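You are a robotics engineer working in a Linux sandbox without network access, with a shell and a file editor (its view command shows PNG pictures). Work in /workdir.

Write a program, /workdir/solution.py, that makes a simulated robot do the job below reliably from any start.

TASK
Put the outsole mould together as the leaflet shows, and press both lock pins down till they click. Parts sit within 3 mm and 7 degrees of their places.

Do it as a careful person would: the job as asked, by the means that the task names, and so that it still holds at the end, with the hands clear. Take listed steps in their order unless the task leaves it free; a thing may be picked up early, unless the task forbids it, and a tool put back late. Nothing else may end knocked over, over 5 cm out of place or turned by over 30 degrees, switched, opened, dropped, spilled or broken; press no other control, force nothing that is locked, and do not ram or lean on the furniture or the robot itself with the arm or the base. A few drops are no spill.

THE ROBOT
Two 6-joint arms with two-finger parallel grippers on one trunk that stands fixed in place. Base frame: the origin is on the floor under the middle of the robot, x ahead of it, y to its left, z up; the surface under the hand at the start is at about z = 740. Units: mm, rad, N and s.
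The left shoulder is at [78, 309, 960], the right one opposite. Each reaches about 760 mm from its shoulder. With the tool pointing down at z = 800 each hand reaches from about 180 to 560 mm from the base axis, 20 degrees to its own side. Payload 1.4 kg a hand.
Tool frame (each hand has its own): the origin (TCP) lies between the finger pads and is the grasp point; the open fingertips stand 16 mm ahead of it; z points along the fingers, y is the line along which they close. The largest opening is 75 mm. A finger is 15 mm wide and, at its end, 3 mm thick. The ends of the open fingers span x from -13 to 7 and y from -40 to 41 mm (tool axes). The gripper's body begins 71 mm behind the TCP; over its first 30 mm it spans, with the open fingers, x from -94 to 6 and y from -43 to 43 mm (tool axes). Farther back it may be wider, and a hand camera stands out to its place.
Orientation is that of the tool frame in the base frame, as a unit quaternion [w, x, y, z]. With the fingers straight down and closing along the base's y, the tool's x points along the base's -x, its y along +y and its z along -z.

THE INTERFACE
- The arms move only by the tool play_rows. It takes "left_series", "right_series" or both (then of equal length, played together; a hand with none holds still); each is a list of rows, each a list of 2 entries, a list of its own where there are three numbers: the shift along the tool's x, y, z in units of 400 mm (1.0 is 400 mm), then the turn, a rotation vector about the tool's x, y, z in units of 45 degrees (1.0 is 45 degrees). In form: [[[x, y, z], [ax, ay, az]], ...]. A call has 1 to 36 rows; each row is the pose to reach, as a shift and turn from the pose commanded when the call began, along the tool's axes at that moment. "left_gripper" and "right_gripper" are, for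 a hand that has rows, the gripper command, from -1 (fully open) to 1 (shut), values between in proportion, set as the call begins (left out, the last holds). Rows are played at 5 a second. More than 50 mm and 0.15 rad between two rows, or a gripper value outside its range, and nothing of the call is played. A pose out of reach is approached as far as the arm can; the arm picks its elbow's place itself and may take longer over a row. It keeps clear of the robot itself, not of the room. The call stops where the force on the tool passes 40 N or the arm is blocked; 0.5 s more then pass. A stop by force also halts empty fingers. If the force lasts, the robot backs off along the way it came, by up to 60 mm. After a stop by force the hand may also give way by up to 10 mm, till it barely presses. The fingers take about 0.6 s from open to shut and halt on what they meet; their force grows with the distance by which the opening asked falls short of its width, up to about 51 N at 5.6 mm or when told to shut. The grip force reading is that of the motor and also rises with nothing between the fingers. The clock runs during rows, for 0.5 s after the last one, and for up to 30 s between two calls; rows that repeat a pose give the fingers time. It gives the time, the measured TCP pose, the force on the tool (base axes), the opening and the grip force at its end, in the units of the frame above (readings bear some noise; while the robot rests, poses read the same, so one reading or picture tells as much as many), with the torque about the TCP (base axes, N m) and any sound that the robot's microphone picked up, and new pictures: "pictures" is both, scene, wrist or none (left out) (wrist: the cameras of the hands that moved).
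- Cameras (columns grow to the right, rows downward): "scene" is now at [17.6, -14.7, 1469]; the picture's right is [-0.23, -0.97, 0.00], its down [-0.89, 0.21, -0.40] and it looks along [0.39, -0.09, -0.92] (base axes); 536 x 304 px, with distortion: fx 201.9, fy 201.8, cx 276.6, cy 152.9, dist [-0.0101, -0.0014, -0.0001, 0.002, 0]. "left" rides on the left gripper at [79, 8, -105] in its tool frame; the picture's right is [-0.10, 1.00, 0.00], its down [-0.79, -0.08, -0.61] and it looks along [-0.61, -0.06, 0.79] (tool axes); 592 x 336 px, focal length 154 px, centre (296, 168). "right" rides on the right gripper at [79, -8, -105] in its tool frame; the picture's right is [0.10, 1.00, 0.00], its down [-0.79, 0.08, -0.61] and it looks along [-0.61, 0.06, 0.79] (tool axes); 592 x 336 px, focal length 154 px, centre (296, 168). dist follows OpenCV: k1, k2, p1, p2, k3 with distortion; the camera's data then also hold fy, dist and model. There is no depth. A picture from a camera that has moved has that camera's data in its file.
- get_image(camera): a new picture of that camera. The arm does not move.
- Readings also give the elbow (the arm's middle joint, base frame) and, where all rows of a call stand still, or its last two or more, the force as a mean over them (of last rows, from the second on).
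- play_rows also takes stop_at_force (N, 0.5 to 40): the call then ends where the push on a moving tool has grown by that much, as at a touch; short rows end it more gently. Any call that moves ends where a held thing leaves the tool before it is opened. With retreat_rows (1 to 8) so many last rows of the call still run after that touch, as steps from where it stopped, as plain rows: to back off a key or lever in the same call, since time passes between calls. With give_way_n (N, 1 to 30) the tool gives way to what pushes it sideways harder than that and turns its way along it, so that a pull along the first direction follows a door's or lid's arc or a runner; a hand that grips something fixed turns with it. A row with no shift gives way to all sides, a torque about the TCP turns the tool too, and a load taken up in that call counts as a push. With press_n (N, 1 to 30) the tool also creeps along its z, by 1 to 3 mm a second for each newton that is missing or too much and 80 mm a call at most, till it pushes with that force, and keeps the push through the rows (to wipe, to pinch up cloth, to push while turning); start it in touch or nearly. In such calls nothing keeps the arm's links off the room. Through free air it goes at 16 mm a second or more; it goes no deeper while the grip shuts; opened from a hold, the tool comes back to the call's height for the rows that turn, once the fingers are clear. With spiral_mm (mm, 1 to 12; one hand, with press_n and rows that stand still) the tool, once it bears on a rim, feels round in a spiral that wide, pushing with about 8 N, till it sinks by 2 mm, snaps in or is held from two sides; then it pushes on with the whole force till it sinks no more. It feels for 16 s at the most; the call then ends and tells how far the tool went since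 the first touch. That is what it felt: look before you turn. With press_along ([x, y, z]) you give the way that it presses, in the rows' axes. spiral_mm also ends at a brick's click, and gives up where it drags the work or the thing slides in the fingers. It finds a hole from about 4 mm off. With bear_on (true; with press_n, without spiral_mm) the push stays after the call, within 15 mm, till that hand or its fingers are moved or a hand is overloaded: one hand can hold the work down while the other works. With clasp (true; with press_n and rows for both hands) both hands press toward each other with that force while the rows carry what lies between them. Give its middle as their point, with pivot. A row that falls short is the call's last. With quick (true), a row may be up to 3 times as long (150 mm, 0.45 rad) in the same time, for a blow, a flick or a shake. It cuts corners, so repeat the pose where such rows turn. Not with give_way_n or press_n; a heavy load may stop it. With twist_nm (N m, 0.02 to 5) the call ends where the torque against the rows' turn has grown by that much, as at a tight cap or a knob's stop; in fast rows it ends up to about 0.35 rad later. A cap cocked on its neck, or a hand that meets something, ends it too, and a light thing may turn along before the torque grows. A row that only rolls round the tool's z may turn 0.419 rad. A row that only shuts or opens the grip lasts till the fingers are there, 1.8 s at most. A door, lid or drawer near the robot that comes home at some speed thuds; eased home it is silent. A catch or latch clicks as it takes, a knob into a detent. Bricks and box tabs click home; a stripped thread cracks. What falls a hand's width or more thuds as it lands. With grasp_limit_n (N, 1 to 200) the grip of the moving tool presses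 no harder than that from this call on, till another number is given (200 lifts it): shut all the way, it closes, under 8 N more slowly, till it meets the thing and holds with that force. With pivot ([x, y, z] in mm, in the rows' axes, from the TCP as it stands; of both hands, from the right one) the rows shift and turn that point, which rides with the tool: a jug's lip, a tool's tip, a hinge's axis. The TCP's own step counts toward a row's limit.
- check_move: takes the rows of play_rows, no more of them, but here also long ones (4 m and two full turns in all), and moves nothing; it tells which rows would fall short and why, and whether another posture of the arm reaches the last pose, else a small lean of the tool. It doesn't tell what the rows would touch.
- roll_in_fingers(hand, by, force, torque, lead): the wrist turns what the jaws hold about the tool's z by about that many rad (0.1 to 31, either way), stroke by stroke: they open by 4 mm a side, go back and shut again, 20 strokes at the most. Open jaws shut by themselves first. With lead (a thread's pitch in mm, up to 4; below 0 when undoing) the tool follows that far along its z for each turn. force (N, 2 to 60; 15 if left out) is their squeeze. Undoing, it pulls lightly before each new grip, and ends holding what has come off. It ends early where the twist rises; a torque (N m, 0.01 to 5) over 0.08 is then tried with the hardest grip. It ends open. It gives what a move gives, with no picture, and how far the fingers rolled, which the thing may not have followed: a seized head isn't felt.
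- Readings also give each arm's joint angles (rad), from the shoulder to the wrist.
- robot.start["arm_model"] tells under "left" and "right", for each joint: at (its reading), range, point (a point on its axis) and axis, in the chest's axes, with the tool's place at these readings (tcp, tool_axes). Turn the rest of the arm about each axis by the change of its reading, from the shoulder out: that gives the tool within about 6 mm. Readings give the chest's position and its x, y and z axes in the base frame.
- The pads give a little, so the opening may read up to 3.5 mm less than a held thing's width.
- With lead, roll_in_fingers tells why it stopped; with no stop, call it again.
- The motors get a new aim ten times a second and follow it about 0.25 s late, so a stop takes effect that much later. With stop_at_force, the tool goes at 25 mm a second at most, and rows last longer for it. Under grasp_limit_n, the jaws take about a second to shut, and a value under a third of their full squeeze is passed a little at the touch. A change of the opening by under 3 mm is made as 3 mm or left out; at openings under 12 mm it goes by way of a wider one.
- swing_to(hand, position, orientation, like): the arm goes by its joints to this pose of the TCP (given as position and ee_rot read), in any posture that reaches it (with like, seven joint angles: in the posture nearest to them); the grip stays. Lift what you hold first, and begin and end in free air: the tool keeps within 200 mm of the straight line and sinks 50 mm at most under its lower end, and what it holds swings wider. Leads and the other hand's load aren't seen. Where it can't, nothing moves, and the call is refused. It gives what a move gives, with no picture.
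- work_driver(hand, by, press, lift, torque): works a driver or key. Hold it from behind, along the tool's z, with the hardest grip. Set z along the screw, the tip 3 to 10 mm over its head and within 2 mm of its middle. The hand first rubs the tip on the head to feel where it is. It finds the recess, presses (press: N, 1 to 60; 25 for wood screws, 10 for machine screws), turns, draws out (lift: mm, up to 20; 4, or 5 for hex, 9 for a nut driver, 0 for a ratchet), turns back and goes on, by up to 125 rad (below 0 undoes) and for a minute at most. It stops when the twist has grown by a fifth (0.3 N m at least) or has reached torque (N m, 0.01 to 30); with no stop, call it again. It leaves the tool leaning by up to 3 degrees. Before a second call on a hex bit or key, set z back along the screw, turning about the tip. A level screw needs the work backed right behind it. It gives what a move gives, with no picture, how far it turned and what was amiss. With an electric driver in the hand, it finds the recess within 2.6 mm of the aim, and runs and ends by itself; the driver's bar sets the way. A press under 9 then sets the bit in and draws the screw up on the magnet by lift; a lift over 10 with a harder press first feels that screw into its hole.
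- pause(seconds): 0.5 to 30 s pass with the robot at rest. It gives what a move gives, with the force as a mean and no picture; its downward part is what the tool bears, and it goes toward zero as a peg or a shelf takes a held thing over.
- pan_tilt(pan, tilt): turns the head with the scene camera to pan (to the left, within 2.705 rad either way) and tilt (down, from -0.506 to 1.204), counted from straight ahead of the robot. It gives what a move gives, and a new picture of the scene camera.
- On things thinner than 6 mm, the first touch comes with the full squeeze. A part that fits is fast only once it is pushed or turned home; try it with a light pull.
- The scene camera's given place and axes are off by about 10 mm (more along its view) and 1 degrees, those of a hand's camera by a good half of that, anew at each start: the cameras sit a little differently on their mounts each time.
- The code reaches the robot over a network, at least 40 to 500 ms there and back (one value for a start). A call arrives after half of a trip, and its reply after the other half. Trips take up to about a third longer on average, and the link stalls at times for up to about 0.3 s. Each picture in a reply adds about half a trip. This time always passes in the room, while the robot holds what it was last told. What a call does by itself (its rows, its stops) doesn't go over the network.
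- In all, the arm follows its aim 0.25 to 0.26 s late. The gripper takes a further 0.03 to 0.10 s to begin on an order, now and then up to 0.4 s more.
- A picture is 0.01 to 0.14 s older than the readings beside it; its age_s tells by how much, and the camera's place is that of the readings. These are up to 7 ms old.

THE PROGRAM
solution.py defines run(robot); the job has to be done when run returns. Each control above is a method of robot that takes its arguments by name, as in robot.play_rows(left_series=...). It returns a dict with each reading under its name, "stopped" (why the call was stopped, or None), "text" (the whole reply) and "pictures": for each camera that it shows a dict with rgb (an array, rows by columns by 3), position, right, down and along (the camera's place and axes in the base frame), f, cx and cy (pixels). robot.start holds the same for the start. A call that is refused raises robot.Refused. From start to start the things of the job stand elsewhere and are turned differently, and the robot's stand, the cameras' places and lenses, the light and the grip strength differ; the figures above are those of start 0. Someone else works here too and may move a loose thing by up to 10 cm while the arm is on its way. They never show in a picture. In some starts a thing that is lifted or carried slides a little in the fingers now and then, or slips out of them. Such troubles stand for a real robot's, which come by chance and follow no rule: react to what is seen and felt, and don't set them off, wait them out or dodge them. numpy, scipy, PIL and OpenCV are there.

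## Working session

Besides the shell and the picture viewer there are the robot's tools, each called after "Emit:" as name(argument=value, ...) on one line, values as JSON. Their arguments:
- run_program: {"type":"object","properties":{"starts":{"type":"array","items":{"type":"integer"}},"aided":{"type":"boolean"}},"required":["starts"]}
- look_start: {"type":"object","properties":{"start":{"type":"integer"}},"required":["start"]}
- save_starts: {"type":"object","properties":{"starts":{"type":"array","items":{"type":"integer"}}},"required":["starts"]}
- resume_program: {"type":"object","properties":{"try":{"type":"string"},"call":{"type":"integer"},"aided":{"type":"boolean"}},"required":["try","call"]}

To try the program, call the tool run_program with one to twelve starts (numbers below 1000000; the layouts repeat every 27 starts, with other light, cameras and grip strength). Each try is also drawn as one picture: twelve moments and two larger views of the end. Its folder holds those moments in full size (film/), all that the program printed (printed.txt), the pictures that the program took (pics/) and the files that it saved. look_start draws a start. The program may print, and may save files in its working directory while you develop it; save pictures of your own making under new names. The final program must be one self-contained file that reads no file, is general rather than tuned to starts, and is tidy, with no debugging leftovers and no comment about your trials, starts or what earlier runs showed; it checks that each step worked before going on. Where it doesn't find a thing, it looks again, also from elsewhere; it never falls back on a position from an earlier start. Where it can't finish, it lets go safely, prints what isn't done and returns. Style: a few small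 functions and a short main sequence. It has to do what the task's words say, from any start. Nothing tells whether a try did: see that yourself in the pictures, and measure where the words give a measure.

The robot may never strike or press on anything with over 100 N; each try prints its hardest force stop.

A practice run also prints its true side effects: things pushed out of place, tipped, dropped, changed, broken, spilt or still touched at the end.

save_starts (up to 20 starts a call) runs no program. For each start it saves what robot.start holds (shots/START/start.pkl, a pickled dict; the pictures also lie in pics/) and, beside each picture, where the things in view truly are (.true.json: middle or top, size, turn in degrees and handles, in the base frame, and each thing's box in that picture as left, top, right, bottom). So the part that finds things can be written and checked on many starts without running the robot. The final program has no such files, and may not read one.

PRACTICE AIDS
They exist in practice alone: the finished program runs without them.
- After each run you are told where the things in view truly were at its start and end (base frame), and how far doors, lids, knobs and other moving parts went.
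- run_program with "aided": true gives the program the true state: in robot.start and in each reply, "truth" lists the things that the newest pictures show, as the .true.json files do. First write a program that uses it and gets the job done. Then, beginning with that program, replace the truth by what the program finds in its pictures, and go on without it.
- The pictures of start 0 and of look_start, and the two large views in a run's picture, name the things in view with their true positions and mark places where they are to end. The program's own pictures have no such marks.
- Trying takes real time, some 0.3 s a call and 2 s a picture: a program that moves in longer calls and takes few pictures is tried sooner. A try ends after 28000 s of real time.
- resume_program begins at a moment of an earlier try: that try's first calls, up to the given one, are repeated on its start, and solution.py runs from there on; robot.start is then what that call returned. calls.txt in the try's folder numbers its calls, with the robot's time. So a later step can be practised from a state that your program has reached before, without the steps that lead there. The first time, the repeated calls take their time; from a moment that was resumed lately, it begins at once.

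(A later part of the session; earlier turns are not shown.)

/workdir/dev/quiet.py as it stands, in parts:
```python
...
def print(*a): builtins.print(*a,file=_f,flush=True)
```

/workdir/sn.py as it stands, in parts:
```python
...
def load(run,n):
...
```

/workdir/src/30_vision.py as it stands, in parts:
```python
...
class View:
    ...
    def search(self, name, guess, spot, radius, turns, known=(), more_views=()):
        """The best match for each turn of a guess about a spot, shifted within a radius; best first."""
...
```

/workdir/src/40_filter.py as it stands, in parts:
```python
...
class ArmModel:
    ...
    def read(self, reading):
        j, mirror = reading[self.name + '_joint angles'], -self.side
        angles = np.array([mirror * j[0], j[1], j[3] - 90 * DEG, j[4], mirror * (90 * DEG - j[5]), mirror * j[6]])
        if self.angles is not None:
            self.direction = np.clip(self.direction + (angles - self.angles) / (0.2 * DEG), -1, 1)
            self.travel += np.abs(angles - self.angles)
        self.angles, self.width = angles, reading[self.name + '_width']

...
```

```bash
cd /workdir && cat launch.py | head -40; cat > t_rel.py <<'EOF'
import pickle,glob,re,numpy as np,os,sys
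def th(o):
    t=o.get('truth') or []
    return t['things'] if isinstance(t,dict) else t
for d in sorted(glob.glob('runs/0[5-9]*')):
    if not os.path.exists(d+'/out.txt') or not os.path.exists(d+'/log.pkl'): continue
    txt=open(d+'/out.txt',errors='ignore').read().split('\n')
    idx=[i for i,l in enumerate(txt) if '== caught lock pin' in l]
    if not idx: continue
    try: st,L=pickle.load(open(d+'/log.pkl','rb'))
    except Exception as e: continue
    for i in idx:
        n=int(re.match(r'\[(\d+)\]',txt[i]).group(1))
        def S(k):
            T=th(L[min(k,len(L))-1][2])
            return ' '.join(f"L{t['centre'][2]-770:.0f}t{t['tilt']}" for t in T if t['name']=='lock pin' and t['centre'][2]>780)+' '+''.join('v' if abs(t['centre'][2]-800)<2.5 and t['tilt']<15 else 'X' for t in T if t['name']=='air vent')
        m=re.search(r'caught lock pin \[([^\]]*)\]',txt[i]).group(1)
        tr=txt[i-1].split(') ')[-1].split()[-6:]
        print(d[5:],n,m,'|',S(n),'->',S(n+1),'|',' '.join(x.split(',')[-1] for x in tr))
EOF
python3 t_rel.py
```

```text
import sys,pickle,numpy as np,re,glob,os
def th(o):
    t=o.get('truth') or []
    return t['things'] if isinstance(t,dict) else t
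for d in sorted(glob.glob('runs/*/log.pkl')):
    run=d.split('/')[1]
    if int(run[:3])<int(sys.argv[1]): continue
    if not os.path.exists(f'runs/{run}/check.pkl'): continue
    C=pickle.load(open(f'runs/{run}/check.pkl','rb'))
    Bs=[v[1].get('base') for v in C.values() if v[1].get('base') is not None]
    if not Bs: continue
    B=Bs[-1]
    st,LOG=pickle.load(open(d,'rb'))
    state={}; pins={}; lastlid=None; out=[]; hist=[]
    for i,(n,kw,o) in enumerate(LOG,1):
        T=[(t['name'],np.array([-(t['centre']-B)[1],(t['centre']-B)[0],(t['centre']-B)[2]]),t.get('tilt',0),t.get('yaw',0)) for t in th(o) if 'centre' in t]
        lid=[p for nm,p,tl,y in T if nm=='mould lid']
        if not lid or abs(lid[0][2]-65)>2: continue
        lp=[(np.round(p-(0,0,30)),tl) for nm,p,tl,y in T if nm=='lock pin' and abs(abs(p[0])-120)<8 and abs(p[1])<10]
        for hole in (58,-66.8,-36.5):
            v=[(p,tl) for nm,p,tl,y in T if nm==('air vent' if hole!=-36.5 else 'pouring bush') and np.linalg.norm(p[:2]-(hole,0))<(45) and p[2]<110]
            v=sorted(v,key=lambda x:np.linalg.norm(x[0][:2]-(hole,0)))
            seated=bool(v) and np.linalg.norm(v[0][0][:2]-(hole,0))<4 and v[0][0][2]<(61.5 if hole!=-36.5 else 64.5) and v[0][1]<8
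            if seated: state[hole]=state.get(hole,0)+1
            else:
                if state.get(hole,0)>8 and (v or 'pictures' not in kw): 
                    out.append(f'  LAUNCH {hole} @{i} {n} -> {v and (np.round(v[0][0]),v[0][1])} pins {hist[-1][1]} -> {lp} lid {np.round(hist[-1][0])}->{np.round(lid[0])}')
                    state[hole]=0
        for p,tl in lp:
            k=np.sign(p[0])
            if p[2]<43 and k not in pins and any(state.get(h,0)>8 for h in (58,-66.8)): pins[k]=i; out.append(f'  pin {k} taken @{i} seen {[h for h in state if state[h]>8]}')
        hist.append((lid[0],lp))
    if out: print(run); print('\n'.join(out))
    del st,LOG
050_start2 776 121.6 1. 35.5 | L36t3 X -> L36t3 X | err [-0.2 -1.8 -2.1] 40)t0 36)t3
050_start2 948 -118. 1.6 39.2 | L36t2 L41t2 v -> L36t2 L41t2 v | [0.1 -1.4 -2.9] 40)t0 60)t0y-122 41)t2
057_start2 312 118.8 -1.2 39.5 | L41t2 v -> L41t2 v | 40F1.5 40F2.1 40F1.1 40F1.7 40F2.3 39F2.8
057_start2 389 -118.8 1.4 40.8 | L41t2 L42t1 vv -> L41t2 L42t1 vv | 40 40 40F0.8 39F1.3 40F0.7 39F1.3
058_start2 44 119.3 -0.4 34.5 | L36t1 X -> L36t1 X | 36F3.5 37F1.7 35F3.0 36F4.1 33F5.3 34F2.7
058_start2 117 -119.5 3.1 39.8 | L36t1 L41t3 XX -> L36t1 L41t3 XX | 37F5.2 36F6.2 38F3.1 37F4.3 36F5.5 37F6.5
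061_start4 89 119.9 -1.1 48.3 | L50t3 XX -> L43t3 XX | [0.6 -0.9 -0.7] 68)t180y80 40)t1 50)t3
061_start4 159 -120.8 -1. 48.5 | L50t0 L43t5 XX -> L43t2 L43t6 XX | err [-1. -1.8 -0.5] 40)t3 50)t0
062_start11 948 119.8 0.1 50.3 | L51t1 vv -> L43t4 vv | [0.3 0.9 0.3] 60)t0y-134 40)t2 51)t1
062_start11 999 -119.5 -1.1 46.6 | L48t1 L43t4 vv -> L43t5 L43t4 vX | [-1.6 -0.6 -0.4] 40)t2 60)t0y-164 48)t1
062_start13 1196 120.6 0.4 48.5 | L48t1 v -> L43t3 v | [-0.9 -0.4 1.5] 60)t0y-149 40)t1 48)t1
062_start13 1270 -118.9 -0.1 50.1 | L50t1 L43t3 vv -> L43t4 L43t3 vv | [-0.3 -0.6 1.1] 40)t0 60)t0y167 50)t1
062_start9 672 120.1 0.5 49.9 | L52t1 vv -> L40t5 XX | [-0.2 -0.1 -1.1] 60)t0y-120 40)t1 52)t1
062_start9 763 -119.5 0.2 48.4 | L40t5 L49t0 X -> L40t5 L43t4 X | err [-0.9 -1.2 0.4] 40)t0 49)t0
072_start16 766 118.8 0.1 40.9 | L44t0 vv -> L43t4 vv | 44)t0 47 46 44 42 41
072_start16 817 -118.5 0.9 41.1 | L43t2 L43t3 vv -> L43t2 L43t3 vv | 40)t0 60)t0y-89 43)t2 45 43 41
073_start0 794 118.2 0. 40.9 | L43t1 vv -> L43t1 vv | 60)t0y-134 40)t1 43)t1 47 44 41
073_start0 885 -119.7 -0.3 41.5 | L43t0 L43t7 v -> L43t0 L43t7 v | 43)t0 46 44 42 42 41
073_start18 872 118.8 -0.5 41.  | L43t2 v -> L43t2 v | ] 60)t0y-75 40)t0 43)t2 42 41
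073_start18 950 -119. -0.1 42.  | L43t2 L43t0 vv -> L43t2 L43t0 vv | 40)t0 60)t0y-90 43)t0 46 44 41
074_start14 792 118.4 -0.6 40.8 | L42t2 vv -> L42t2 vv | 46 44 42 42 42 41F0.9
074_start14 883 -119.5 -0.6 42.4 | L42t2 L44t1 vv -> L42t4 L36t3 XX | 40)t1 60)t0y-164 44)t1 45 44 42
074_start15 787 119.7 0.8 42.2 | L43t0 vv -> L43t1 vv | 43)t0 46 43 42 42 41
074_start15 882 -118.2 -0.8 41.5 | L43t1 L43t1 vv -> L43t1 L43t1 vv | 60)t0y-150 43)t1 49 49 42 41
074_start17 783 119.5 -0.4 41.7 | L42t2 v -> L42t2 v | 48 47 47 42F0.6 42 41F0.8
074_start17 892 -118.5 -1. 41.6 | L43t1 L42t2 vv -> L43t1 L42t2 vv | 43)t1 46 44 42 42 42
```

```bash
cd /workdir && wc -l src/*.py && cp -r src src_bak7 && cat src/80_skills.py
```

```text
   153 src/10_geometry.py
   177 src/20_shapes.py
   208 src/30_vision.py
   284 src/40_filter.py
   207 src/50_arm.py
   297 src/60_cell.py
   205 src/70_plan.py
   497 src/80_skills.py
    29 src/90_main.py
  2057 total


# ---------------------------------------------------------------- picking and fitting

# A seat is a place on another part. The part meets it entry mm higher up. half is half the width of
# what goes in, or below zero that of a hole which goes over a peg. Along x, apart points away from a
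# neighbour, and snug to the end of the pocket against which the part is to lie; it may be lowered short
# of its place by so many mm. A lock pin's place is where its lock stops it until it is pressed.
Seat = collections.namedtuple('Seat', 'name on place entry half apart snug short', defaults=(0, 0, 0))
SEATS = [
    Seat('stamp', 'base', (*STAMP_AT, 15.5), 7.5, 5.6),
    Seat('arch', 'base', (np.mean(PLATE_X['arch']), 0, POCKET_FLOOR), 13.5, -6.8),
    Seat('heel', 'base', (np.mean(PLATE_X['heel']), 0, POCKET_FLOOR), 5, 22, apart=-1, snug=-1),
    Seat('toe', 'base', (np.mean(PLATE_X['toe']), 0, POCKET_FLOOR), 5, 28, snug=1, short=4),
    Seat('ball', 'base', (np.mean(PLATE_X['ball']), 0, POCKET_FLOOR), 5, 28, apart=1),
    Seat('filler', 'heel', (0, 0, 16), 8, -3.2, snug=-1),
    Seat('guide pin', 'base', (GUIDE_X, 0, 12), 16, 4.9),
    Seat('guide pin', 'base', (-GUIDE_X, 0, 12), 16, 4.9),
    Seat('frame', 'base', (0, 0, BASE_TOP), 40, -5.6),
    Seat('lid', 'base', (0, 0, 50), 18, -5.6),
    Seat('bush', 'lid', (BUSH_X, 0, 0.5), 7.5, 4.8),
    Seat('vent', 'lid', (VENT_X[1], 0, 0.5), 7.5, 3.1),
    Seat('vent', 'lid', (VENT_X[0], 0, 0.5), 7.5, 3.1),
    Seat('lock pin', 'lid', (LOCK_X, 0, -7), 15, 3.4),
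    Seat('lock pin', 'lid', (-LOCK_X, 0, -7), 15, 3.4)]
CAUGHT_TIP, STOPPED_TIP, LOCKED_TIP = 41, 35, 16
ALONG_X, ALONG_Y = np.eye(3)[:2]
AT_GRIP = np.array([0.5, 0.4, 0.3, 0.7 * DEG, 0.7 * DEG, 2 * DEG])
IN_HAND = np.array([0.1, 0.1, 0.1, 0.3 * DEG, 0.1 * DEG, 0.2 * DEG])
AT_RELEASE = np.array([1.5, 1.5, 2, 2.5 * DEG, 2.5 * DEG, 1.5 * DEG])
IN_SEAT = np.array([0.6, 0.6, 0.2, 0.003, 0.003, 0.006])
IN_PLAY = np.array([1, 1, 0.1, 0.002, 0.002, 0.008])
PUSH = 3.5


def entering(seat, goal, way, lean, shift):
    """The pose of a part that leans towards a way with its low edge at the seat's mouth, shifted from there."""
    pivot = goal[:3, 3] + seat.half * way + seat.entry * UP
    return pose(pivot + shift, rotation(np.cross(UP, way) * lean)) @ pose(-pivot) @ raised(goal, seat.entry)


def view_line(tool):
    """The level direction in which the hand's camera looks."""
    return unit(np.cross(tool[:3, 1], UP))


def clicked(sounds):
    return 'snap' in sounds or 'click' in sounds


class Fitter(Cell):
    """Picks parts up and fits them."""

    def __init__(self, robot):
        super().__init__(robot)
        self.fitted, self.locked, self.origin = {}, set(), None

    def place_of(self, seat):
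        return self.named(seat.on)[0].pose @ pose(seat.place)

    def goal_of(self, seat, stance):
        return pose(self.place_of(seat)[:3, 3] - seat.short * seat.snug * ALONG_X, stance[:3, :3])

    def loosen(self):
        """Allows for the play that the lid, with all that is in it, has on the guide pins."""
        for seat, thing in self.fitted.items():
            if 'lid' in (seat.name, seat.on):
                self.doubt(thing, IN_PLAY)

    def home_in(self, arm, target, tolerance, looks=3):
        """Moves and looks until the tool stands this near to the pose that target gives."""
        def miss():
            return norm(twist_between(arm.tool(), target())[:3] * (1, 1, 0.4))

        for _ in range(looks):
            for _ in range(4):
                arm.glide(target())
                if miss() < tolerance or miss() > 9:
                    break
            self.look(arm)
            if miss() < tolerance + 0.5:
                break
        if miss() > 6:
            raise Trouble(f'something is in the way of the {arm.name} hand')

    def pick(self, thing, hold):
        arm, turn = hold.arm, inverse(thing.pose) @ hold.start

        def tool(height):
            return raised(thing.pose @ turn @ hold.grip, height)

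        doubted = thing in self.suspects
        self.travel(arm, tool(35), hold.opening)
        if 0 <= self.look(arm).shares[thing] < 0.25:
            self.suspects.add(thing)
            self.fallen |= {thing.name} if doubted else set()
            raise Trouble(f'the {thing.name} is not where it was')
        self.home_in(arm, lambda: tool(18), 1.5)
        self.home_in(arm, lambda: tool(0), 1.2, 2)
        arm.squeeze()
        if abs(arm.width + 1 - hold.width) > 4 or arm.width < EMPTY:
            arm.grip(max(arm.width + 10, hold.opening))
            self.doubt(thing, AT_RELEASE)
            raise Trouble(f'the {thing.name} is not between the fingers')
        thing.pose = self.origin = thing.pose @ turn
        self.hand_over(thing, arm)
        off = thing.pose @ hold.grip
        thing.pose = pose((0, -off[1, 3], 0)) @ thing.pose
        self.doubt(thing, AT_GRIP * (1 + 6 * norm(turn[:2, 2])))
        self.look(arm)
        arm.glide(raised(arm.tool(), 30))
        self.check_load(arm)

    def check_load(self, arm):
        """Sees from each camera at hand whether the held part has slid down or swung between the pads."""
        thing = arm.load
        slide = np.r_[0.4 * arm.tool()[2, :3], 0, 0, 0]
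        swing = carried_twist(pose((0, 0, 10)), thing.pose) @ (0, 0, 0, 0, (2 if self.watchers else 0.5) * DEG, 0)
        slip = np.c_[slide, swing, np.diag(IN_HAND)]
        self.doubt(thing, slip)
        view = self.picture((self.watchers or [arm])[0])
        share = self.look(view.arm, view).shares[thing]
        for scale in (4, 12) if 0 <= share < 0.75 else ():
            before = self.covariance.copy()
            self.doubt(thing, scale * slip)
            if self.observe(view, [thing], least=max(0.5, share + 0.2))[1]:
                break
            self.covariance = before
        if self.watchers:
            self.look(arm)

    def ways_in(self, arm, seat, goal, line, full):
        """The directions along a line in which the held part may be drawn into a seat, best first, each with its lean."""
        grip, found = inverse(arm.load.pose), []

        def cost(way, lean):
            tools = np.array([entering(seat, goal, way, lean, way * along - 2 * UP) @ grip for along in (-8, 3)])
            return arm.strain(tools).max() - 5 * min(hand_clearance(tools, {arm.width}, self.standing()), 0)

        for way in (line, -line):
            found.append(min(((cost(way, full * share) + 12 * (1 - share), way, full * share) for share in (1, 0.7, 0.4)),
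                             key=lambda option: option[0]))
        found.sort(key=lambda option: option[0])
        return [option[1:] for option in found if option[0] <= found[0][0] + 8]

    def hover(self, arm, tool, watched):
        """Brings the held part close over its seat; tool gives the pose for a height over the seat's mouth."""
        self.loosen()
        if norm(twist_between(arm.tool(), tool(12))[:2]) > 25:
            self.travel(arm, tool(28))
            self.check_load(arm)
        if watched:
            self.watch(arm)
        arm.glide(tool(13))
        arm.settle_aim()
        self.check_load(arm)
        self.home_in(arm, lambda: tool(3), 1, 2)

    def slip_between(self, arm, seat, stance, shift, attempt):
        """Tips the held plate, slides it down along one neighbour, and rights it between the two."""
        slot = seat._replace(entry=arm.load.prisms[0].top, half=arm.load.extent[0])
        sides = sorted(self.ways_in(arm, slot, stance, ALONG_X, 12 * DEG), key=lambda option: option[0][0])
        side, tip = sides[attempt // 2 % len(sides)]

        def tool(gap, up, lean=tip):
            where = entering(slot, self.goal_of(seat, stance), side, lean, shift - gap * side + up * UP)
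            return where @ inverse(arm.load.pose)

        self.hover(arm, lambda up: tool(5, up), attempt)
        arm.creep(tool(5, -4), 1.5, (2, 3, 0.8))
        push = 1.5 * side - 2 * UP
        arm.urge([(tool(1, -6), 0 * UP, 4), (tool(-1, -9), push, 5), (tool(-1, -9, 0), push, 7)])

    def feel_in(self, arm, seat, stance, way, lean, aside, attempt):
        """Leans the held part, draws its low edge over the seat until it catches, and rights it."""
        back, apart = -min(abs(seat.half) + 3.5, 8), seat.apart * ALONG_X

        def tool(along, up, leaning=1, gap=0):
            shift = way * along + np.cross(UP, way) * aside + UP * up + apart * gap
            return entering(seat, self.goal_of(seat, stance), way, lean * leaning, shift) @ inverse(arm.load.pose)

        if seat.name == 'ball':
            self.slip_between(arm, seat, stance, back * way, attempt)
        else:
            self.hover(arm, lambda up: tool(back, up, gap=4), attempt or seat.name == 'lid')
        down, drag = -PUSH * UP - 1.5 * apart, 0.6 * PUSH * way
        arm.urge([(tool(back, 2), -apart, 2 + 2 * abs(seat.apart)), (tool(back, -1), down, 3), (tool(3, -2), down + drag, 12)])
        arm.urge([(arm.tool(), down + drag, 1), (tool(0, -3, 0), down + 0.5 * drag, 5), (tool(0, -5, 0), -PUSH * UP, 3)])

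    def sink(self, arm, seat, goal):
        """Pushes the held part down into its seat, rocking it where it sticks; tells whether it went in."""
        thing = arm.load

        def offset():
            return thing.where()[:3, 3] - goal[:3, 3]

        def tool(shift, turn=0):
            return pose(shift) @ goal @ pose(axes=rot_z(turn)) @ inverse(thing.pose)

        for _ in range(8):
            height = offset()[2]
            if norm(offset()[:2]) > 9 or height < 0.5:
                break
            arm.urge([(arm.tool(), -PUSH * UP, 1), (tool(UP * max(height - 12, -2)), -PUSH * UP, 6)])
            if offset()[2] > max(height - 3, 1):
                height = offset()[2]
                arm.urge([(tool(1.5 * way + UP * (height - 1), way[0] * DEG), 2.5 * (way - UP), 4)
                          for way in (ALONG_Y, -ALONG_Y, ALONG_X, -ALONG_X)] + [(tool(UP * (height - 3)), -PUSH * UP, 4)])
                if offset()[2] > height - 3:
                    break
        arm.settle_aim()
        self.check_load(arm)
        return norm(offset()[:2]) < 9 and offset()[2] < max(seat.entry - 10, seat.entry / 2)

    @staticmethod
    def push_snug(arm, seat):
        """Slides the held part to the end of its seat, with the fingertips raised over the pocket's rim."""
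        lift = np.clip(BASE_TOP + 2.5 - moved(arm.tool(), FINGER_CORNERS)[:, 2].min(), 0, 2.5)
        arm.creep(raised(arm.tool(), lift), 1.5, (4, 4, 0.8))
        snug = pose((3 + seat.short) * seat.snug * ALONG_X) @ arm.tool()
        arm.urge([(arm.tool(), 0 * UP, 1), (snug, seat.snug * (1 + seat.short / 4) * ALONG_X, 4 + seat.short)])
        arm.settle_aim()

    def insert(self, arm, seat, stance):
        """Feels the held part into its seat; the other hand watches the lid, and any part that missed once.

        Into a round seat it is drawn along the camera's view, in which places are least well known.
        """
        line = view_line(stance @ inverse(arm.load.pose)) if seat.name in (*ROUND, 'arch') else ALONG_Y
        lean = math.copysign(min(12 * DEG, 1.75 / abs(seat.half)), seat.half)
        for attempt, aside in enumerate((0, 0, 0, 0) if seat.name in ('heel', 'ball') else (0, 0, 0, 1.5, -1.5, -1.5, 1.5)):
            ways = self.ways_in(arm, seat, stance, line, lean)
            self.feel_in(arm, seat, stance, *ways[attempt % len(ways)], aside, attempt)
            if self.sink(arm, seat, self.goal_of(seat, stance)):
                break
            arm.glide(raised(arm.tool(), self.place_of(seat)[2, 3] + seat.entry + 13 - arm.load.where()[2, 3]))
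        else:
            raise Trouble(f'the {seat.name} does not go in')
        if seat.snug:
            self.push_snug(arm, seat)
        if seat.name == 'lid':
            self.steer(arm, lambda: raised(self.place_of(seat), 3))
            self.set_down(arm, self.place_of(seat), 2)

    def steer(self, arm, target):
        """Moves and looks until the held part stands in the pose that target gives."""
        thing = arm.load
        for _ in range(3):
            arm.glide(target() @ inverse(thing.pose), 4)
            arm.creep(target() @ inverse(thing.pose), 2.5, (0.9, 0.9, 2.5))
            self.check_load(arm)
            miss = twist_between(thing.where(), target())
            if norm(miss[:2]) < 1.5 and norm(miss[3:5]) < 2 * DEG:
                break

    def set_down(self, arm, where, push):
        """Lowers the held part straight down to a pose; gives the height over it at which it was held up."""
        return -arm.creep(where @ inverse(arm.load.pose), push, (9, 9, 0.6))[2]

    def thread(self, arm, seat, stance):
        """Lowers a part upright into its hole in the lid; a lock pin is then centred over the base's hole.

        Jerking the lid throws the vents out, so a lock pin is eased into its lock before it is let go.
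        """
        def standing(spot, tip):
            return pose((*spot[:2], tip), stance[:3, :3])

        def over_hole(tip):
            return standing(self.place_of(seat)[:3, 3], tip)

        self.loosen()
        self.travel(arm, over_hole(LID_TOP + 22) @ inverse(arm.load.pose))
        self.watch(arm)
        self.check_load(arm)
        for _ in range(5):
            self.steer(arm, lambda: over_hole(LID_TOP + 5))
            if self.set_down(arm, over_hole(LID_TOP - 7), 3) < 2.5:
                break
            self.loosen()
        else:
            return self.insert(arm, seat, stance)
        if seat.name == 'lock pin':
            self.steer(arm, lambda: standing(seat.place, LID_TOP - 9))
            self.set_down(arm, standing(seat.place, CAUGHT_TIP), 2.5)

    def put_down(self, arm, where):
        def tool(height):
            return raised(where, height) @ inverse(arm.load.pose)

        self.travel(arm, tool(20))
        arm.settle_aim()
        self.check_load(arm)
        arm.urge([(tool(0), np.zeros(3), 5), (tool(-1.5), -1.5 * UP, 3)])
        arm.settle_aim()

    def release(self, arm):
        thing = arm.load
        self.hand_over(thing, None)
        arm.grip(min(arm.width + 8, OPEN))
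        self.doubt(thing, AT_RELEASE)
        arm.glide(raised(arm.tool(), 30))
        arm.settle_aim()
        views = [self.look(eye) for eye in (*self.watchers, arm)]
        self.eyes.append((views[-1].camera[:3, 3], thing.top()))
        if 0 <= max(view.shares[thing] for view in views) < 0.3:
            self.fallen.add(thing.name)
            self.suspects.add(thing)

    def recover(self):
        """Gets the working hand empty and clear after a step that failed."""
        arm, thing = self.arm, self.arm.load
        arm.read(arm.robot.pause(seconds=1))
        if thing and arm.width < EMPTY:
            self.hand_over(thing, None)
            self.fallen.add(thing.name)
            self.forget(thing)
        arm.settle_aim()
        arm.glide(raised(arm.tool(), max(110 - arm.tool()[2, 3], 10)))
        if arm.load:
            rest = pose(axes=thing.where()[:3, :3])
            rest = pose(axes=rot_z(heading(rest))) if rest[2, 2] > 0.8 else rest
            spots = list(free_spots(self, thing, raised(rest, -moved(rest, thing.corners)[:, 2].min())))
            spots = [self.origin] if moved(self.origin, thing.corners)[:, 2].min() < 5 else spots
            if not spots:
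                raise Trouble(f'there is no room to put the {thing.name} down')
            self.put_down(arm, min(spots, key=lambda where: arm.strain(where @ inverse(thing.pose))))
            self.release(arm)

    def attempt(self, step, *arguments):
        """Gives the result of a step, or None, with the hand empty and clear again, if it fails."""
        with contextlib.suppress(Trouble):
            return step(*arguments)
        self.arm.failures.append(self.arm.angles)
        for _ in range(2):
            with contextlib.suppress(Trouble):
                return self.recover()
        return self.recover()

    def plan(self, thing, seat):
        """The hold for the next leg of a part's way to a seat; a like seat or the table may serve for a new grip."""
        start, goal = Site(self, thing, thing.pose), Site(self, thing, self.place_of(seat), seat)
        hold = first_hold(start, [], goal)
        if not hold or hold.cost > 12:
            twins = [Site(self, thing, self.place_of(twin), twin) for twin in SEATS if twin.name == seat.name
                     and twin is not seat and twin not in self.fitted and seat.name in RACK_SEATS]
            hold = first_hold(start, twins, goal)
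            if not hold or seat.name not in RACK_SEATS:
                spots = free_spots(self, thing, rests(thing.name)[0])
                hold = first_hold(start, [Site(self, thing, where) for where in spots], goal)
        return hold

    def drag(self, thing):
        """Presses the side of the shut fingertips on a part that no hand can take, and draws it to a better place."""
        def tool(end, height):
            return raised(thing.pose @ end, height)

        arm, shift, *ends = best_stroke(self, thing)
        first, last = inverse(thing.pose) @ ends
        self.travel(arm, tool(first, 25), 0)
        self.look(arm)
        self.home_in(arm, lambda: tool(first, 6), 2)
        down, along = -5 * UP, 2 * unit(shift)
        arm.urge([(tool(first, -2), 0 * UP, 4), (tool(first, -3), down, 3), (tool(last, -3), down + along, 22)])
        arm.settle_aim()
        arm.glide(raised(arm.tool(), 25))
        thing.pose = pose(0.7 * shift) @ thing.pose

    def is_seated(self, thing, seat):
        """Tells whether a part lies in its seat; where it seems not to, it is looked at from further sides."""
        wide, high, askew = (5, 5.5, 10 * DEG) if thing.name == 'lock pin' else (3.2, 2.2, 6 * DEG)
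        self.loosen()
        for _ in range(3):
            self.doubt(thing, ABOUT)
            view = self.look_at(thing.top(), 130 + thing.extent[0] / 2)
            self.reconsider(view, thing, self.place_of(seat))
            twist = twist_between(self.place_of(seat), thing.pose)
            upright = thing.pose[2, 2] > math.cos(askew) and (thing.name in ROUND or abs(twist[5]) < askew)
            if view.shares[thing] > 0.2 and norm(twist[:2]) < wide and twist[2] < high and upright:
                return True
        return False

    def press(self, pin):
        """Presses a lock pin with the shut fingertips, harder and harder; tells whether it is home."""
        def tool(axes, tip):
            return pose((*pin.top()[:2], tip + pin.prisms[0].top) - axes @ FINGERTIP, axes)

        options = [(arm, hand_axes(arm.bearing(pin.pose[:3, 3]), pitch * DEG), pitch)
                   for arm in self.arms for pitch in range(10, 50, 5)]
        arm, axes, _ = min(options, key=lambda option: option[0].strain(tool(option[1], 50)) + option[2] / 5)
        self.travel(arm, tool(axes, pin.pose[2, 3] + 20), 0)
        arm.settle_aim()
        self.look(arm)
        self.home_in(arm, lambda: tool(axes, pin.pose[2, 3] + 7), 1)
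        arm.heard, touch, force = '', tool(axes, pin.pose[2, 3] - 1), np.zeros(3)
        with contextlib.suppress(Trouble):
            arm.urge([(touch, force, 5)])
            while force[2] > -50 and not clicked(arm.heard):
                drift = (arm.tool() - touch)[:3, 3]
                touch, before, force = raised(touch, drift[2]), force, force - 3 * UP - drift * (0.25, 0.25, 0)
                arm.urge([(touch, before, 1), (touch, force, 3)])
            arm.urge([(touch, force, 1), (arm.tool(), 0 * UP, 1 + int(norm(force) / 3))])
        arm.settle_aim()
        arm.glide(tool(axes, 55))
        pin.pose = pose((*pin.pose[:2, 3], LOCKED_TIP if clicked(arm.heard) else STOPPED_TIP))
        self.doubt(pin, 2 * ABOUT)
        self.reconsider(self.look(arm), pin, pose((*pin.pose[:2, 3], LOCKED_TIP)))
        return clicked(arm.heard) or pin.pose[2, 3] < LOCKED_TIP + 2

    def loose(self, names):
        return [thing for thing in self.things if thing.name in names and thing not in self.fitted.values()]

    def search_seats(self, name):
        """Looks whether a part that fell has gone into a seat for its kind, in the rack or in the mould."""
        for where in self.rack_places(name) + [self.place_of(seat) for seat in SEATS if seat.name == name]:
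            if name in self.missing and all(norm((thing.pose - where)[:2, 3]) > 10 for thing in self.named(name)):
                thing = self.add(name, where, IN_RACK)
                if self.look_at(thing.top(), 140 + thing.extent[0] / 2).shares[thing] > 0.45:
                    self.missing.remove(name)
                else:
                    self.remove(thing)

    def locate(self, seat):
        """Finds the part for a seat afresh, as it may have been moved or mistaken for a like one."""
        def nearest():
            return min(self.loose([seat.name]), key=lambda thing: norm(thing.pose[:2, 3] - self.place_of(seat)[:2, 3]))

        doubtful, wanted = set(self.suspects), [seat.name]
        if self.loose([seat.name]) and seat.name not in RACK_SEATS:
            doubtful.add(nearest())
        for thing in self.loose([seat.name for seat in SEATS]):
            on_table = moved(thing.pose, thing.corners)[:, 2].min() < 5
            if thing in doubtful and on_table or thing in self.suspects and thing.name == seat.name in self.fallen:
                self.forget(thing)
                wanted.append(thing.name)
        for _ in range(4):
            if seat.name in self.fallen:
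                self.attempt(self.search_seats, seat.name)
            self.survey(wanted)
            if 'stamp' in self.missing:
                self.attempt(self.peek, 'stamp')
            if self.loose([seat.name]):
                return nearest()
            wanted = [seat.name]
            for thing in self.loose(LOOSE['green'] if seat.name in LOOSE['green'] else []):
                self.forget(thing)
        raise Trouble(f'the {seat.name} is not to be found')

    def carry(self, thing, seat):
        """Takes a part to its seat, or one leg of the way."""
        hold = self.plan(thing, seat)
        if not hold:
            return self.drag(thing)
        self.pick(thing, hold)
        if hold.seat:
            (self.thread if seat.on == 'lid' else self.insert)(hold.arm, hold.seat, hold.goal)
        else:
            self.put_down(hold.arm, hold.goal)
        self.release(hold.arm)

    def accept(self, thing, seat):
        """Counts a part as fitted if it is seen to lie in its seat."""
        if norm((thing.pose - self.place_of(seat))[:2, 3]) < 15 and self.is_seated(thing, seat):
            self.fitted[seat] = thing
            if seat.name != 'lock pin':
                thing.pose = self.place_of(seat)
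                self.doubt(thing, IN_SEAT, afresh=True)

    def bring(self, thing, seat):
        self.accept(thing, seat)
        if seat not in self.fitted:
            self.carry(thing, seat)
            self.accept(thing, seat)

    def fit(self, seat):
        for arm in self.arms:
            arm.failures = []
        for _ in range(10):
            self.attempt(self.bring, self.locate(seat), seat)
            if seat in self.fitted:
                return
        raise Trouble(f'the {seat.name} is not in its place')

    def mend(self):
        """Looks whether the parts in the lid are still there, and puts back any that was shaken out."""
        for seat in SEATS:
            if seat.on == 'lid' and seat.name != 'lock pin':
                thing = self.fitted[seat]
                if not self.is_seated(thing, seat):
                    self.fallen.add(thing.name)
                    self.forget(self.fitted.pop(seat))
                    self.fit(seat)

    def lock(self, seat):
        for _ in range(3):
            if self.attempt(self.press, self.fitted[seat]):
                return self.locked.add(seat)
        raise Trouble('a lock pin does not click')
```

```bash
cd /workdir && cat src/60_cell.py src/90_main.py
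```

```text
# ---------------------------------------------------------------- looking and finding

LOOSE = {'green': ['heel', 'arch', 'ball', 'toe'], 'pale': ['frame', 'lid'], 'brown': ['stocked rack', 'filler'],
         'yellow': ['stamp', 'bush'], 'red': ['lock pin'], 'copper': ['vent'], 'steel': ['guide pin']}
SURVEY = [(-300, -80), (-400, -170), (-380, 100), (-200, 110), (-100, -170),
          (220, -140), (380, -50), (280, 110), (70, 68), (-70, 68)]
ON_TABLE = np.array([3, 3, 0.2, 0.003, 0.003, 0.08])
IN_RACK = np.array([2, 2, 0.5, 0.01, 0.01, 0])
ABOUT = np.array([1, 1, 1, 1.5 * DEG, 1.5 * DEG, 1 * DEG])
ON_A_PART = np.array([3, 3, 2.5, 0.12, 0.12, 0.08])


def looking(point, distance, yaw, pitch):
    """The tool's pose and the camera's place for a look at a point just beyond the fingers."""
    axes = hand_axes(yaw, pitch)
    eye = point - axes @ (-0.29, 0, 0.956) * distance
    return pose(eye - axes @ (79, 0, -105), axes), eye


class Cell(World):
    """The robot at the table: it travels, looks and finds the parts."""

    def __init__(self, robot):
        super().__init__([Arm(robot, 'right'), Arm(robot, 'left')])
        self.arm, self.watchers, self.eyes, self.leads = self.arms[0], [], [], []
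        self.missing = [*LOOSE['green'], *LOOSE['pale'], *LOOSE['brown'], 'stamp', 'lock pin', 'lock pin']
        self.fallen, self.suspects = set(), set()
        self.add('next workplace', pose((-645, 0, 0)), np.zeros(6))

    def named(self, name):
        return [thing for thing in self.things if thing.name == name]

    def standing(self, but=None):
        return [thing for thing in self.things if not thing.holder and thing is not but]

    def obstacles(self, arm):
        load = arm.other.load
        return self.standing() + ([Thing(load.name, load.where())] if load else [])

    def path_clearance(self, arm, path, width):
        tools = [arm.root() @ chain(angles + arm.bias(arm.angles))[0] for angles in path]
        needed = min(15, arm.gap(arm.angles) - 5)
        least = min(hand_clearance(tools, {width, arm.width}, self.obstacles(arm)),
                    *(tool[2, 3] - 50 for tool in tools), *(arm.gap(angles) - needed for angles in path))
        if arm.load:
            points = np.array([moved(tool @ arm.load.pose, arm.load.corners[::3]) for tool in tools])
            least = min(least, clearance(points, np.array(3), self.standing()))
        return least

    def travel(self, arm, tool, width=None):
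        """Takes a hand to a pose, after the other hand has made room."""
        self.park(arm.other)
        self.arm, self.watchers = arm, []
        self.route(arm, tool, width)

    def route(self, arm, tool, width=None):
        """Goes up, across and down to a pose, no higher than is needed to keep clear of everything."""
        start, routes = arm.tool(), []
        for height, pull in itertools.product((0, 20, 45, 75, 110, 150), (0, 0.3, 0.7)):
            level = max(start[2, 3], tool[2, 3]) + height
            above = [raised(end, level - end[2, 3]) for end in (start, tool)]
            first, last = (arm.nearest(end) for end in above)
            middle = (first + last) / 2
            middle[1:4] += pull * (arm.rest - middle)[1:4]
            path = [first] + arm.sweep(first, middle, 12) + arm.sweep(middle, last, 12)
            routes.append((self.path_clearance(arm, path, width or arm.width), above, first, middle, last))
            if routes[-1][0] > 22:
                break
        room, above, first, middle, last = max(routes, key=lambda route: route[0] - route[1][0][2, 3] / 50)
        if room < 0:
            raise Trouble(f'the {arm.name} hand has no free way')
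        arm.follow([*arm.line(start, above[0], 20), first, *arm.sweep(first, middle), *arm.sweep(middle, last), last,
                    last, *arm.line(above[1], tool, 12)], width)

    def park(self, arm):
        if norm(arm.angles - arm.rest) > 0.1:
            self.route(arm, arm.tool(arm.rest))

    def picture(self, arm):
        reply = arm.play([arm.aim], pictures='wrist')
        self.age(arm)
        return View(arm, reply['pictures'][arm.name])

    def look(self, arm, view=None):
        """Takes a picture and fits to it all that is known and near."""
        view = view or self.picture(arm)
        things = [thing for thing in self.things if thing.prisms[0].tone
                  and norm(thing.where()[:3, 3] - view.camera[:3, 3]) < 300 + 2 * thing.extent[0]]
        view.shares = dict.fromkeys(self.things, -1)
        if things:
            shares, kept = self.observe(view, things, least=0.62)
            if not kept:
                self.doubt((arm, 'wobble'), 3 * ARM_ERRORS['wobble'])
                shares, _ = self.observe(view, things)
            view.shares.update(zip(things, shares))
        for thing, share in view.shares.items():
            if share > 0.5:
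                self.suspects.discard(thing)
            elif 0 <= share < 0.15:
                self.suspects.add(thing)
        return view

    def reconsider(self, view, thing, where):
        """Takes a thing to stand at another pose if that fits the picture better."""
        before = thing.pose, self.covariance.copy()
        thing.pose = where
        self.doubt(thing, ABOUT, afresh=True)
        (share,), kept = self.observe(view, [thing], least=max(view.shares[thing] + 0.1, 0.3))
        if kept:
            view.shares[thing] = share
        else:
            thing.pose, self.covariance = before

    def look_at(self, point, distance, arms=None):
        """Looks at a point from the best place near this distance, and not from where it did lately."""
        point, options = np.array(point, float), []
        for arm in arms or self.arms:
            for turn, pitch, farther in itertools.product((0, -25, 25, -55, 55), range(-30, 51, 10), (0, 40, 100, 180)):
                tool, eye = looking(point, distance + farther, arm.bearing(point) + turn * DEG, pitch * DEG)
                again = sum(max(0.8 - norm(unit(eye - point) - unit(before - point)), 0)
                            for before, aim in self.eyes[-12:] if norm(point - aim) < 30)
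                cost = farther / 50 + ((pitch + 10) / 35) ** 2 + (arm is not self.arm) + 6 * again
                options.append((cost + arm.strain(tool), arm, tool, eye))
        round_it = point + np.array([(0, 0, 0), (22, 0, -6), (-22, 0, -6), (0, 22, -6), (0, -22, -6)])
        others = [thing for thing in self.standing() if clearance(point[None] * (1, 1, 0) + 15 * UP, np.zeros(1), [thing]) > 0]
        options = [(cost + hidden(round_it, eye, others) @ (6, 1, 1, 1, 1), arm, tool, eye)
                   for cost, arm, tool, eye in sorted(options, key=lambda option: option[0])[:120] if cost < np.inf]
        for _, arm, tool, eye in sorted(options, key=lambda option: option[0]):
            if hand_clearance([tool], {OPEN}, self.standing()) > 12:
                self.eyes.append((eye, point))
                self.travel(arm, tool, OPEN)
                return self.look(arm)
        raise Trouble('no hand can look there')

    def watch(self, arm):
        """Sends the other hand to look at this one's load from the side, until one of them travels."""
        watcher, point, options = arm.other, arm.load.where()[:3, 3], []
        if self.watchers:
            return
        for distance, turn, pitch in itertools.product(range(230, 351, 30), range(-40, 41, 10), range(20, 61, 10)):
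            tool = looking(point, distance, watcher.bearing(point) + turn * DEG, pitch * DEG)[0]
            cost = watcher.strain(tool) + 12 * (tool[:3, 1] @ arm.tool()[:3, 1]) ** 2 - 6 * tool[2, 2] + distance / 15
            if cost < np.inf:
                room = min(hand_clearance([tool], {0}, self.obstacles(watcher)), watcher.gap(watcher.solve(tool)) - 10)
                options.append((cost + max(32 - room, 0), tool))
        for _, tool in sorted(options, key=lambda option: option[0])[:3]:
            with contextlib.suppress(Trouble):
                self.route(watcher, tool, 0)
                self.watchers = [watcher]
                return
        self.park(watcher)

    def find_mould(self, arm):
        """Finds the fixed base and learns the arm's errors from a few views of it."""
        for aside in (0, 60, -60):
            self.travel(arm, pose((-40 * arm.side + aside, -100, 240), hand_axes((90 - 15 * arm.side) * DEG, 15 * DEG)))
            view = self.picture(arm)
            if self.find_fingers(view) > 0.5 and self.find_base(view):
                break
        else:
            raise Trouble(f'the {arm.name} camera does not find the base')
        views = []
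        for x, y, z, yaw, pitch in ((20, -100, 190, 15, 40), (100, -70, 150, -15, 20), (110, -130, 130, 55, 25),
                                    (40, -110, 120, 0, 30)):
            tool = pose((-arm.side * x, y, z), hand_axes((90 - arm.side * yaw) * DEG, pitch * DEG))
            if arm.strain(tool) < np.inf:
                self.travel(arm, tool)
                views.append(self.picture(arm))
                self.observe(views[-1], [self.base, None])
        return views

    def find_leaflet(self, views):
        turns = np.arange(-24, 25) * DEG
        score, foot = views[0].search('leaflet foot', pose((0, 160, 0)), (0, 160), 160, turns, [self.base], views[1:])[0]
        if score < 0.1:
            raise Trouble('the leaflet is not to be seen')
        self.add('leaflet', foot @ pose(axes=rot_x(75 * DEG)), np.zeros(6))

    def get_ready(self):
        """Finds the mould with each hand, what stands in the way, and the parts."""
        right, left = self.arms
        views = self.find_mould(right)
        self.add('robot', right.root() @ inverse(right.shoulder), np.zeros(6))
        self.find_leaflet(views + self.find_mould(left))
        self.survey(self.missing)

    def recognise(self, view, names, spot, radius):
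        """The name and pose of the part that fits best near the spot, if any does."""
        fits = [(1.05, None, None)]
        for name in set(names):
            for rest in rests(name) if name in self.fallen or name in RACK_SEATS else rests(name)[:1]:
                turns = [0] if name in ROUND and abs(rest[2, 2]) > 0.5 else np.arange(0, 360, 5) * DEG
                matches = view.search(name, pose(spot) @ rest, spot, radius, turns, self.standing())
                for _ in range(4):
                    if matches and matches[0][0] > 0.15:
                        score, where = matches[0]
                        thing = self.add(name, where, ON_A_PART if spot[2] else ON_TABLE)
                        fits.append((min(0.25 + score / 2, 0.65) + self.observe(view, [thing], least=2)[0][0], name, where))
                        self.remove(thing)
                        matches = [match for match in matches if norm(twist_between(where, match[1])[3:]) > 0.6]
        return max(fits, key=lambda fit: fit[0])[1:]

    def forget(self, thing):
        """Counts a part as missing, to be looked for first where it was."""
        self.note(moved(thing.where(), thing.middle)[:2], [thing.name], 300 if thing.extent[0] > 100 else 160)
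        self.missing.append(thing.name)
        self.remove(thing)

    def note(self, spot, names, distance):
        self.leads.append({'spot': spot, 'names': names, 'distance': distance, 'looks': 0})

    def rack_places(self, name):
        depth = 20 if name == 'guide pin' else 7
        return [self.named('rack')[0].pose @ pose((x, 0, RACK_TOP - depth)) for x in RACK_SEATS.get(name, ())]

    def stock_rack(self, view, where):
        """Expects the small parts in the rack's seats; the rack counts as found only if the bush is seen there."""
        things = [self.add('rack', where, ON_TABLE)]
        self.observe(view, things)
        things += [self.add(name, place, IN_RACK) for name in RACK_SEATS for place in self.rack_places(name)]
        if self.observe(view, self.named('bush'))[0][0] < 0.45:
            self.missing.append('stocked rack')
            for thing in things:
                self.remove(thing)

    def ground(self, view, spot):
        """The point on top of a thing, or on the table, on which a part lies that appears at this spot."""
        for height in range(LID_TOP, 0, -1):
            point = np.c_[view.shadow(np.array([(*spot, 8)]), height + 8), height]
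            if clearance(point - 0.5 * UP, np.zeros(1), self.standing()) < 0:
                return point[0]
        return np.r_[spot, 0]

    def follow_blobs(self, view, aim):
        """Recognises the missing things that are near enough in this view, and notes the rest for a closer look."""
        for tone, kinds in LOOSE.items():
            blobs = view.blobs(tone, self.standing()) if set(kinds) & set(self.missing) else []
            for area, spot in sorted(blobs, key=lambda blob: -blob[0]):
                names = [name for name in kinds if (name in self.missing or tone == 'green')
                         and 0.25 < area / cv2.contourArea(np.float32(SHAPES[name][0].outline)) < 12]
                if clearance(np.array([(*spot, 9)]), np.array(8), self.standing()) < 0:
                    names = [name for name in names if name in self.fallen]
                if not set(names) & set(self.missing):
                    continue
                large = area > 2500 and tone != 'green'
                ground = self.ground(view, spot) if set(names) & self.fallen else np.r_[spot, 0]
                spot = ground[:2]
                near = norm(ground - view.camera[:3, 3]) < (380 if large else 230) or norm(spot - aim) < 25
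                name, where = self.recognise(view, names, ground, 60 if large else 16) if near else (None, None)
                if name in self.missing:
                    self.missing.remove(name)
                    if name == 'stocked rack':
                        self.stock_rack(view, where)
                    else:
                        self.observe(view, [self.add(name, where, ON_A_PART if ground[2] else ON_TABLE)])
                if (not name or name in self.missing) and all(norm(spot - lead['spot']) > 25 for lead in self.leads):
                    self.note(spot, names, 300 if large else 160)

    def survey(self, wanted):
        """Looks over the table until none of the wanted parts is missing; tells whether that came about."""
        spots = list(SURVEY)
        for _ in range(50):
            if not set(wanted) & set(self.missing):
                break
            leads = [lead for lead in self.leads if lead['looks'] < (2 if spots else 3) and set(lead['names']) & set(self.missing) & set(wanted)
                     and (lead['distance'] > 200 or self.named('rack'))
                     and all(norm(lead['spot'] - moved(thing.pose, thing.middle)[:2]) > 20 for thing in self.standing())]
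            if leads:
                lead = min(leads, key=lambda lead: 1000 * lead['looks'] + norm(lead['spot'] - self.arm.tool()[:2, 3]))
                lead['looks'] += 1
                spot, distance = lead['spot'], lead['distance']
            elif spots:
                spot, distance = np.array(spots.pop(0)), 280
            else:
                break
            try:
                self.follow_blobs(self.look_at((*spot, 12), distance), spot)
            except Trouble:
                continue
        self.leads = []
        return not set(wanted) & set(self.missing)

    def peek(self, name):
        """Looks for a round part that stands so close behind the base that only its far rim shows."""
        prism, wall = SHAPES[name][0], self.base.extent[1]
        radius = prism.outline[0, 0]
        for x in (120, 70, 20, -30):
            view = self.look_at((x, wall + 10, prism.top), 130)
            strip = np.mgrid[x - 35:x + 35, wall:wall + 3 * radius, prism.top:prism.top + 1].reshape(3, -1).T
            rim = strip[sampled(view.tones[prism.tone], view.pixels(strip)[None])[0] * view.shows(strip) > 0.3]
            if len(rim) > 4:
                rim = rim[rim[:, 1] > rim[:, 1].max() - 2.5]
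                where = pose((rim[:, 0].mean(), max(rim[:, 1].max() + 1 - radius, wall + radius), 0))
                self.missing.remove(name)
                return self.observe(view, [self.add(name, where, ON_TABLE / 3)])


# ---------------------------------------------------------------- the job

LOCKS = [seat for seat in SEATS if seat.name == 'lock pin']


def assemble(cell):
    cell.get_ready()
    for seat in SEATS:
        cell.fit(seat)
    cell.mend()
    for seat in LOCKS:
        cell.lock(seat)
    cell.mend()


def run(robot):
    cell = Fitter(robot)
    try:
        assemble(cell)
    except Trouble as trouble:
        unfitted = [seat.name for seat in SEATS if seat not in cell.fitted]
        print(f'Not finished, as {trouble}. Not in place: {", ".join(unfitted) or "nothing"}. '
              f'Lock pins not pressed home: {len(LOCKS) - len(cell.locked)}.')
        with contextlib.suppress(Trouble):
            cell.recover()
    with contextlib.suppress(Trouble):
        cell.park(cell.arm)
```

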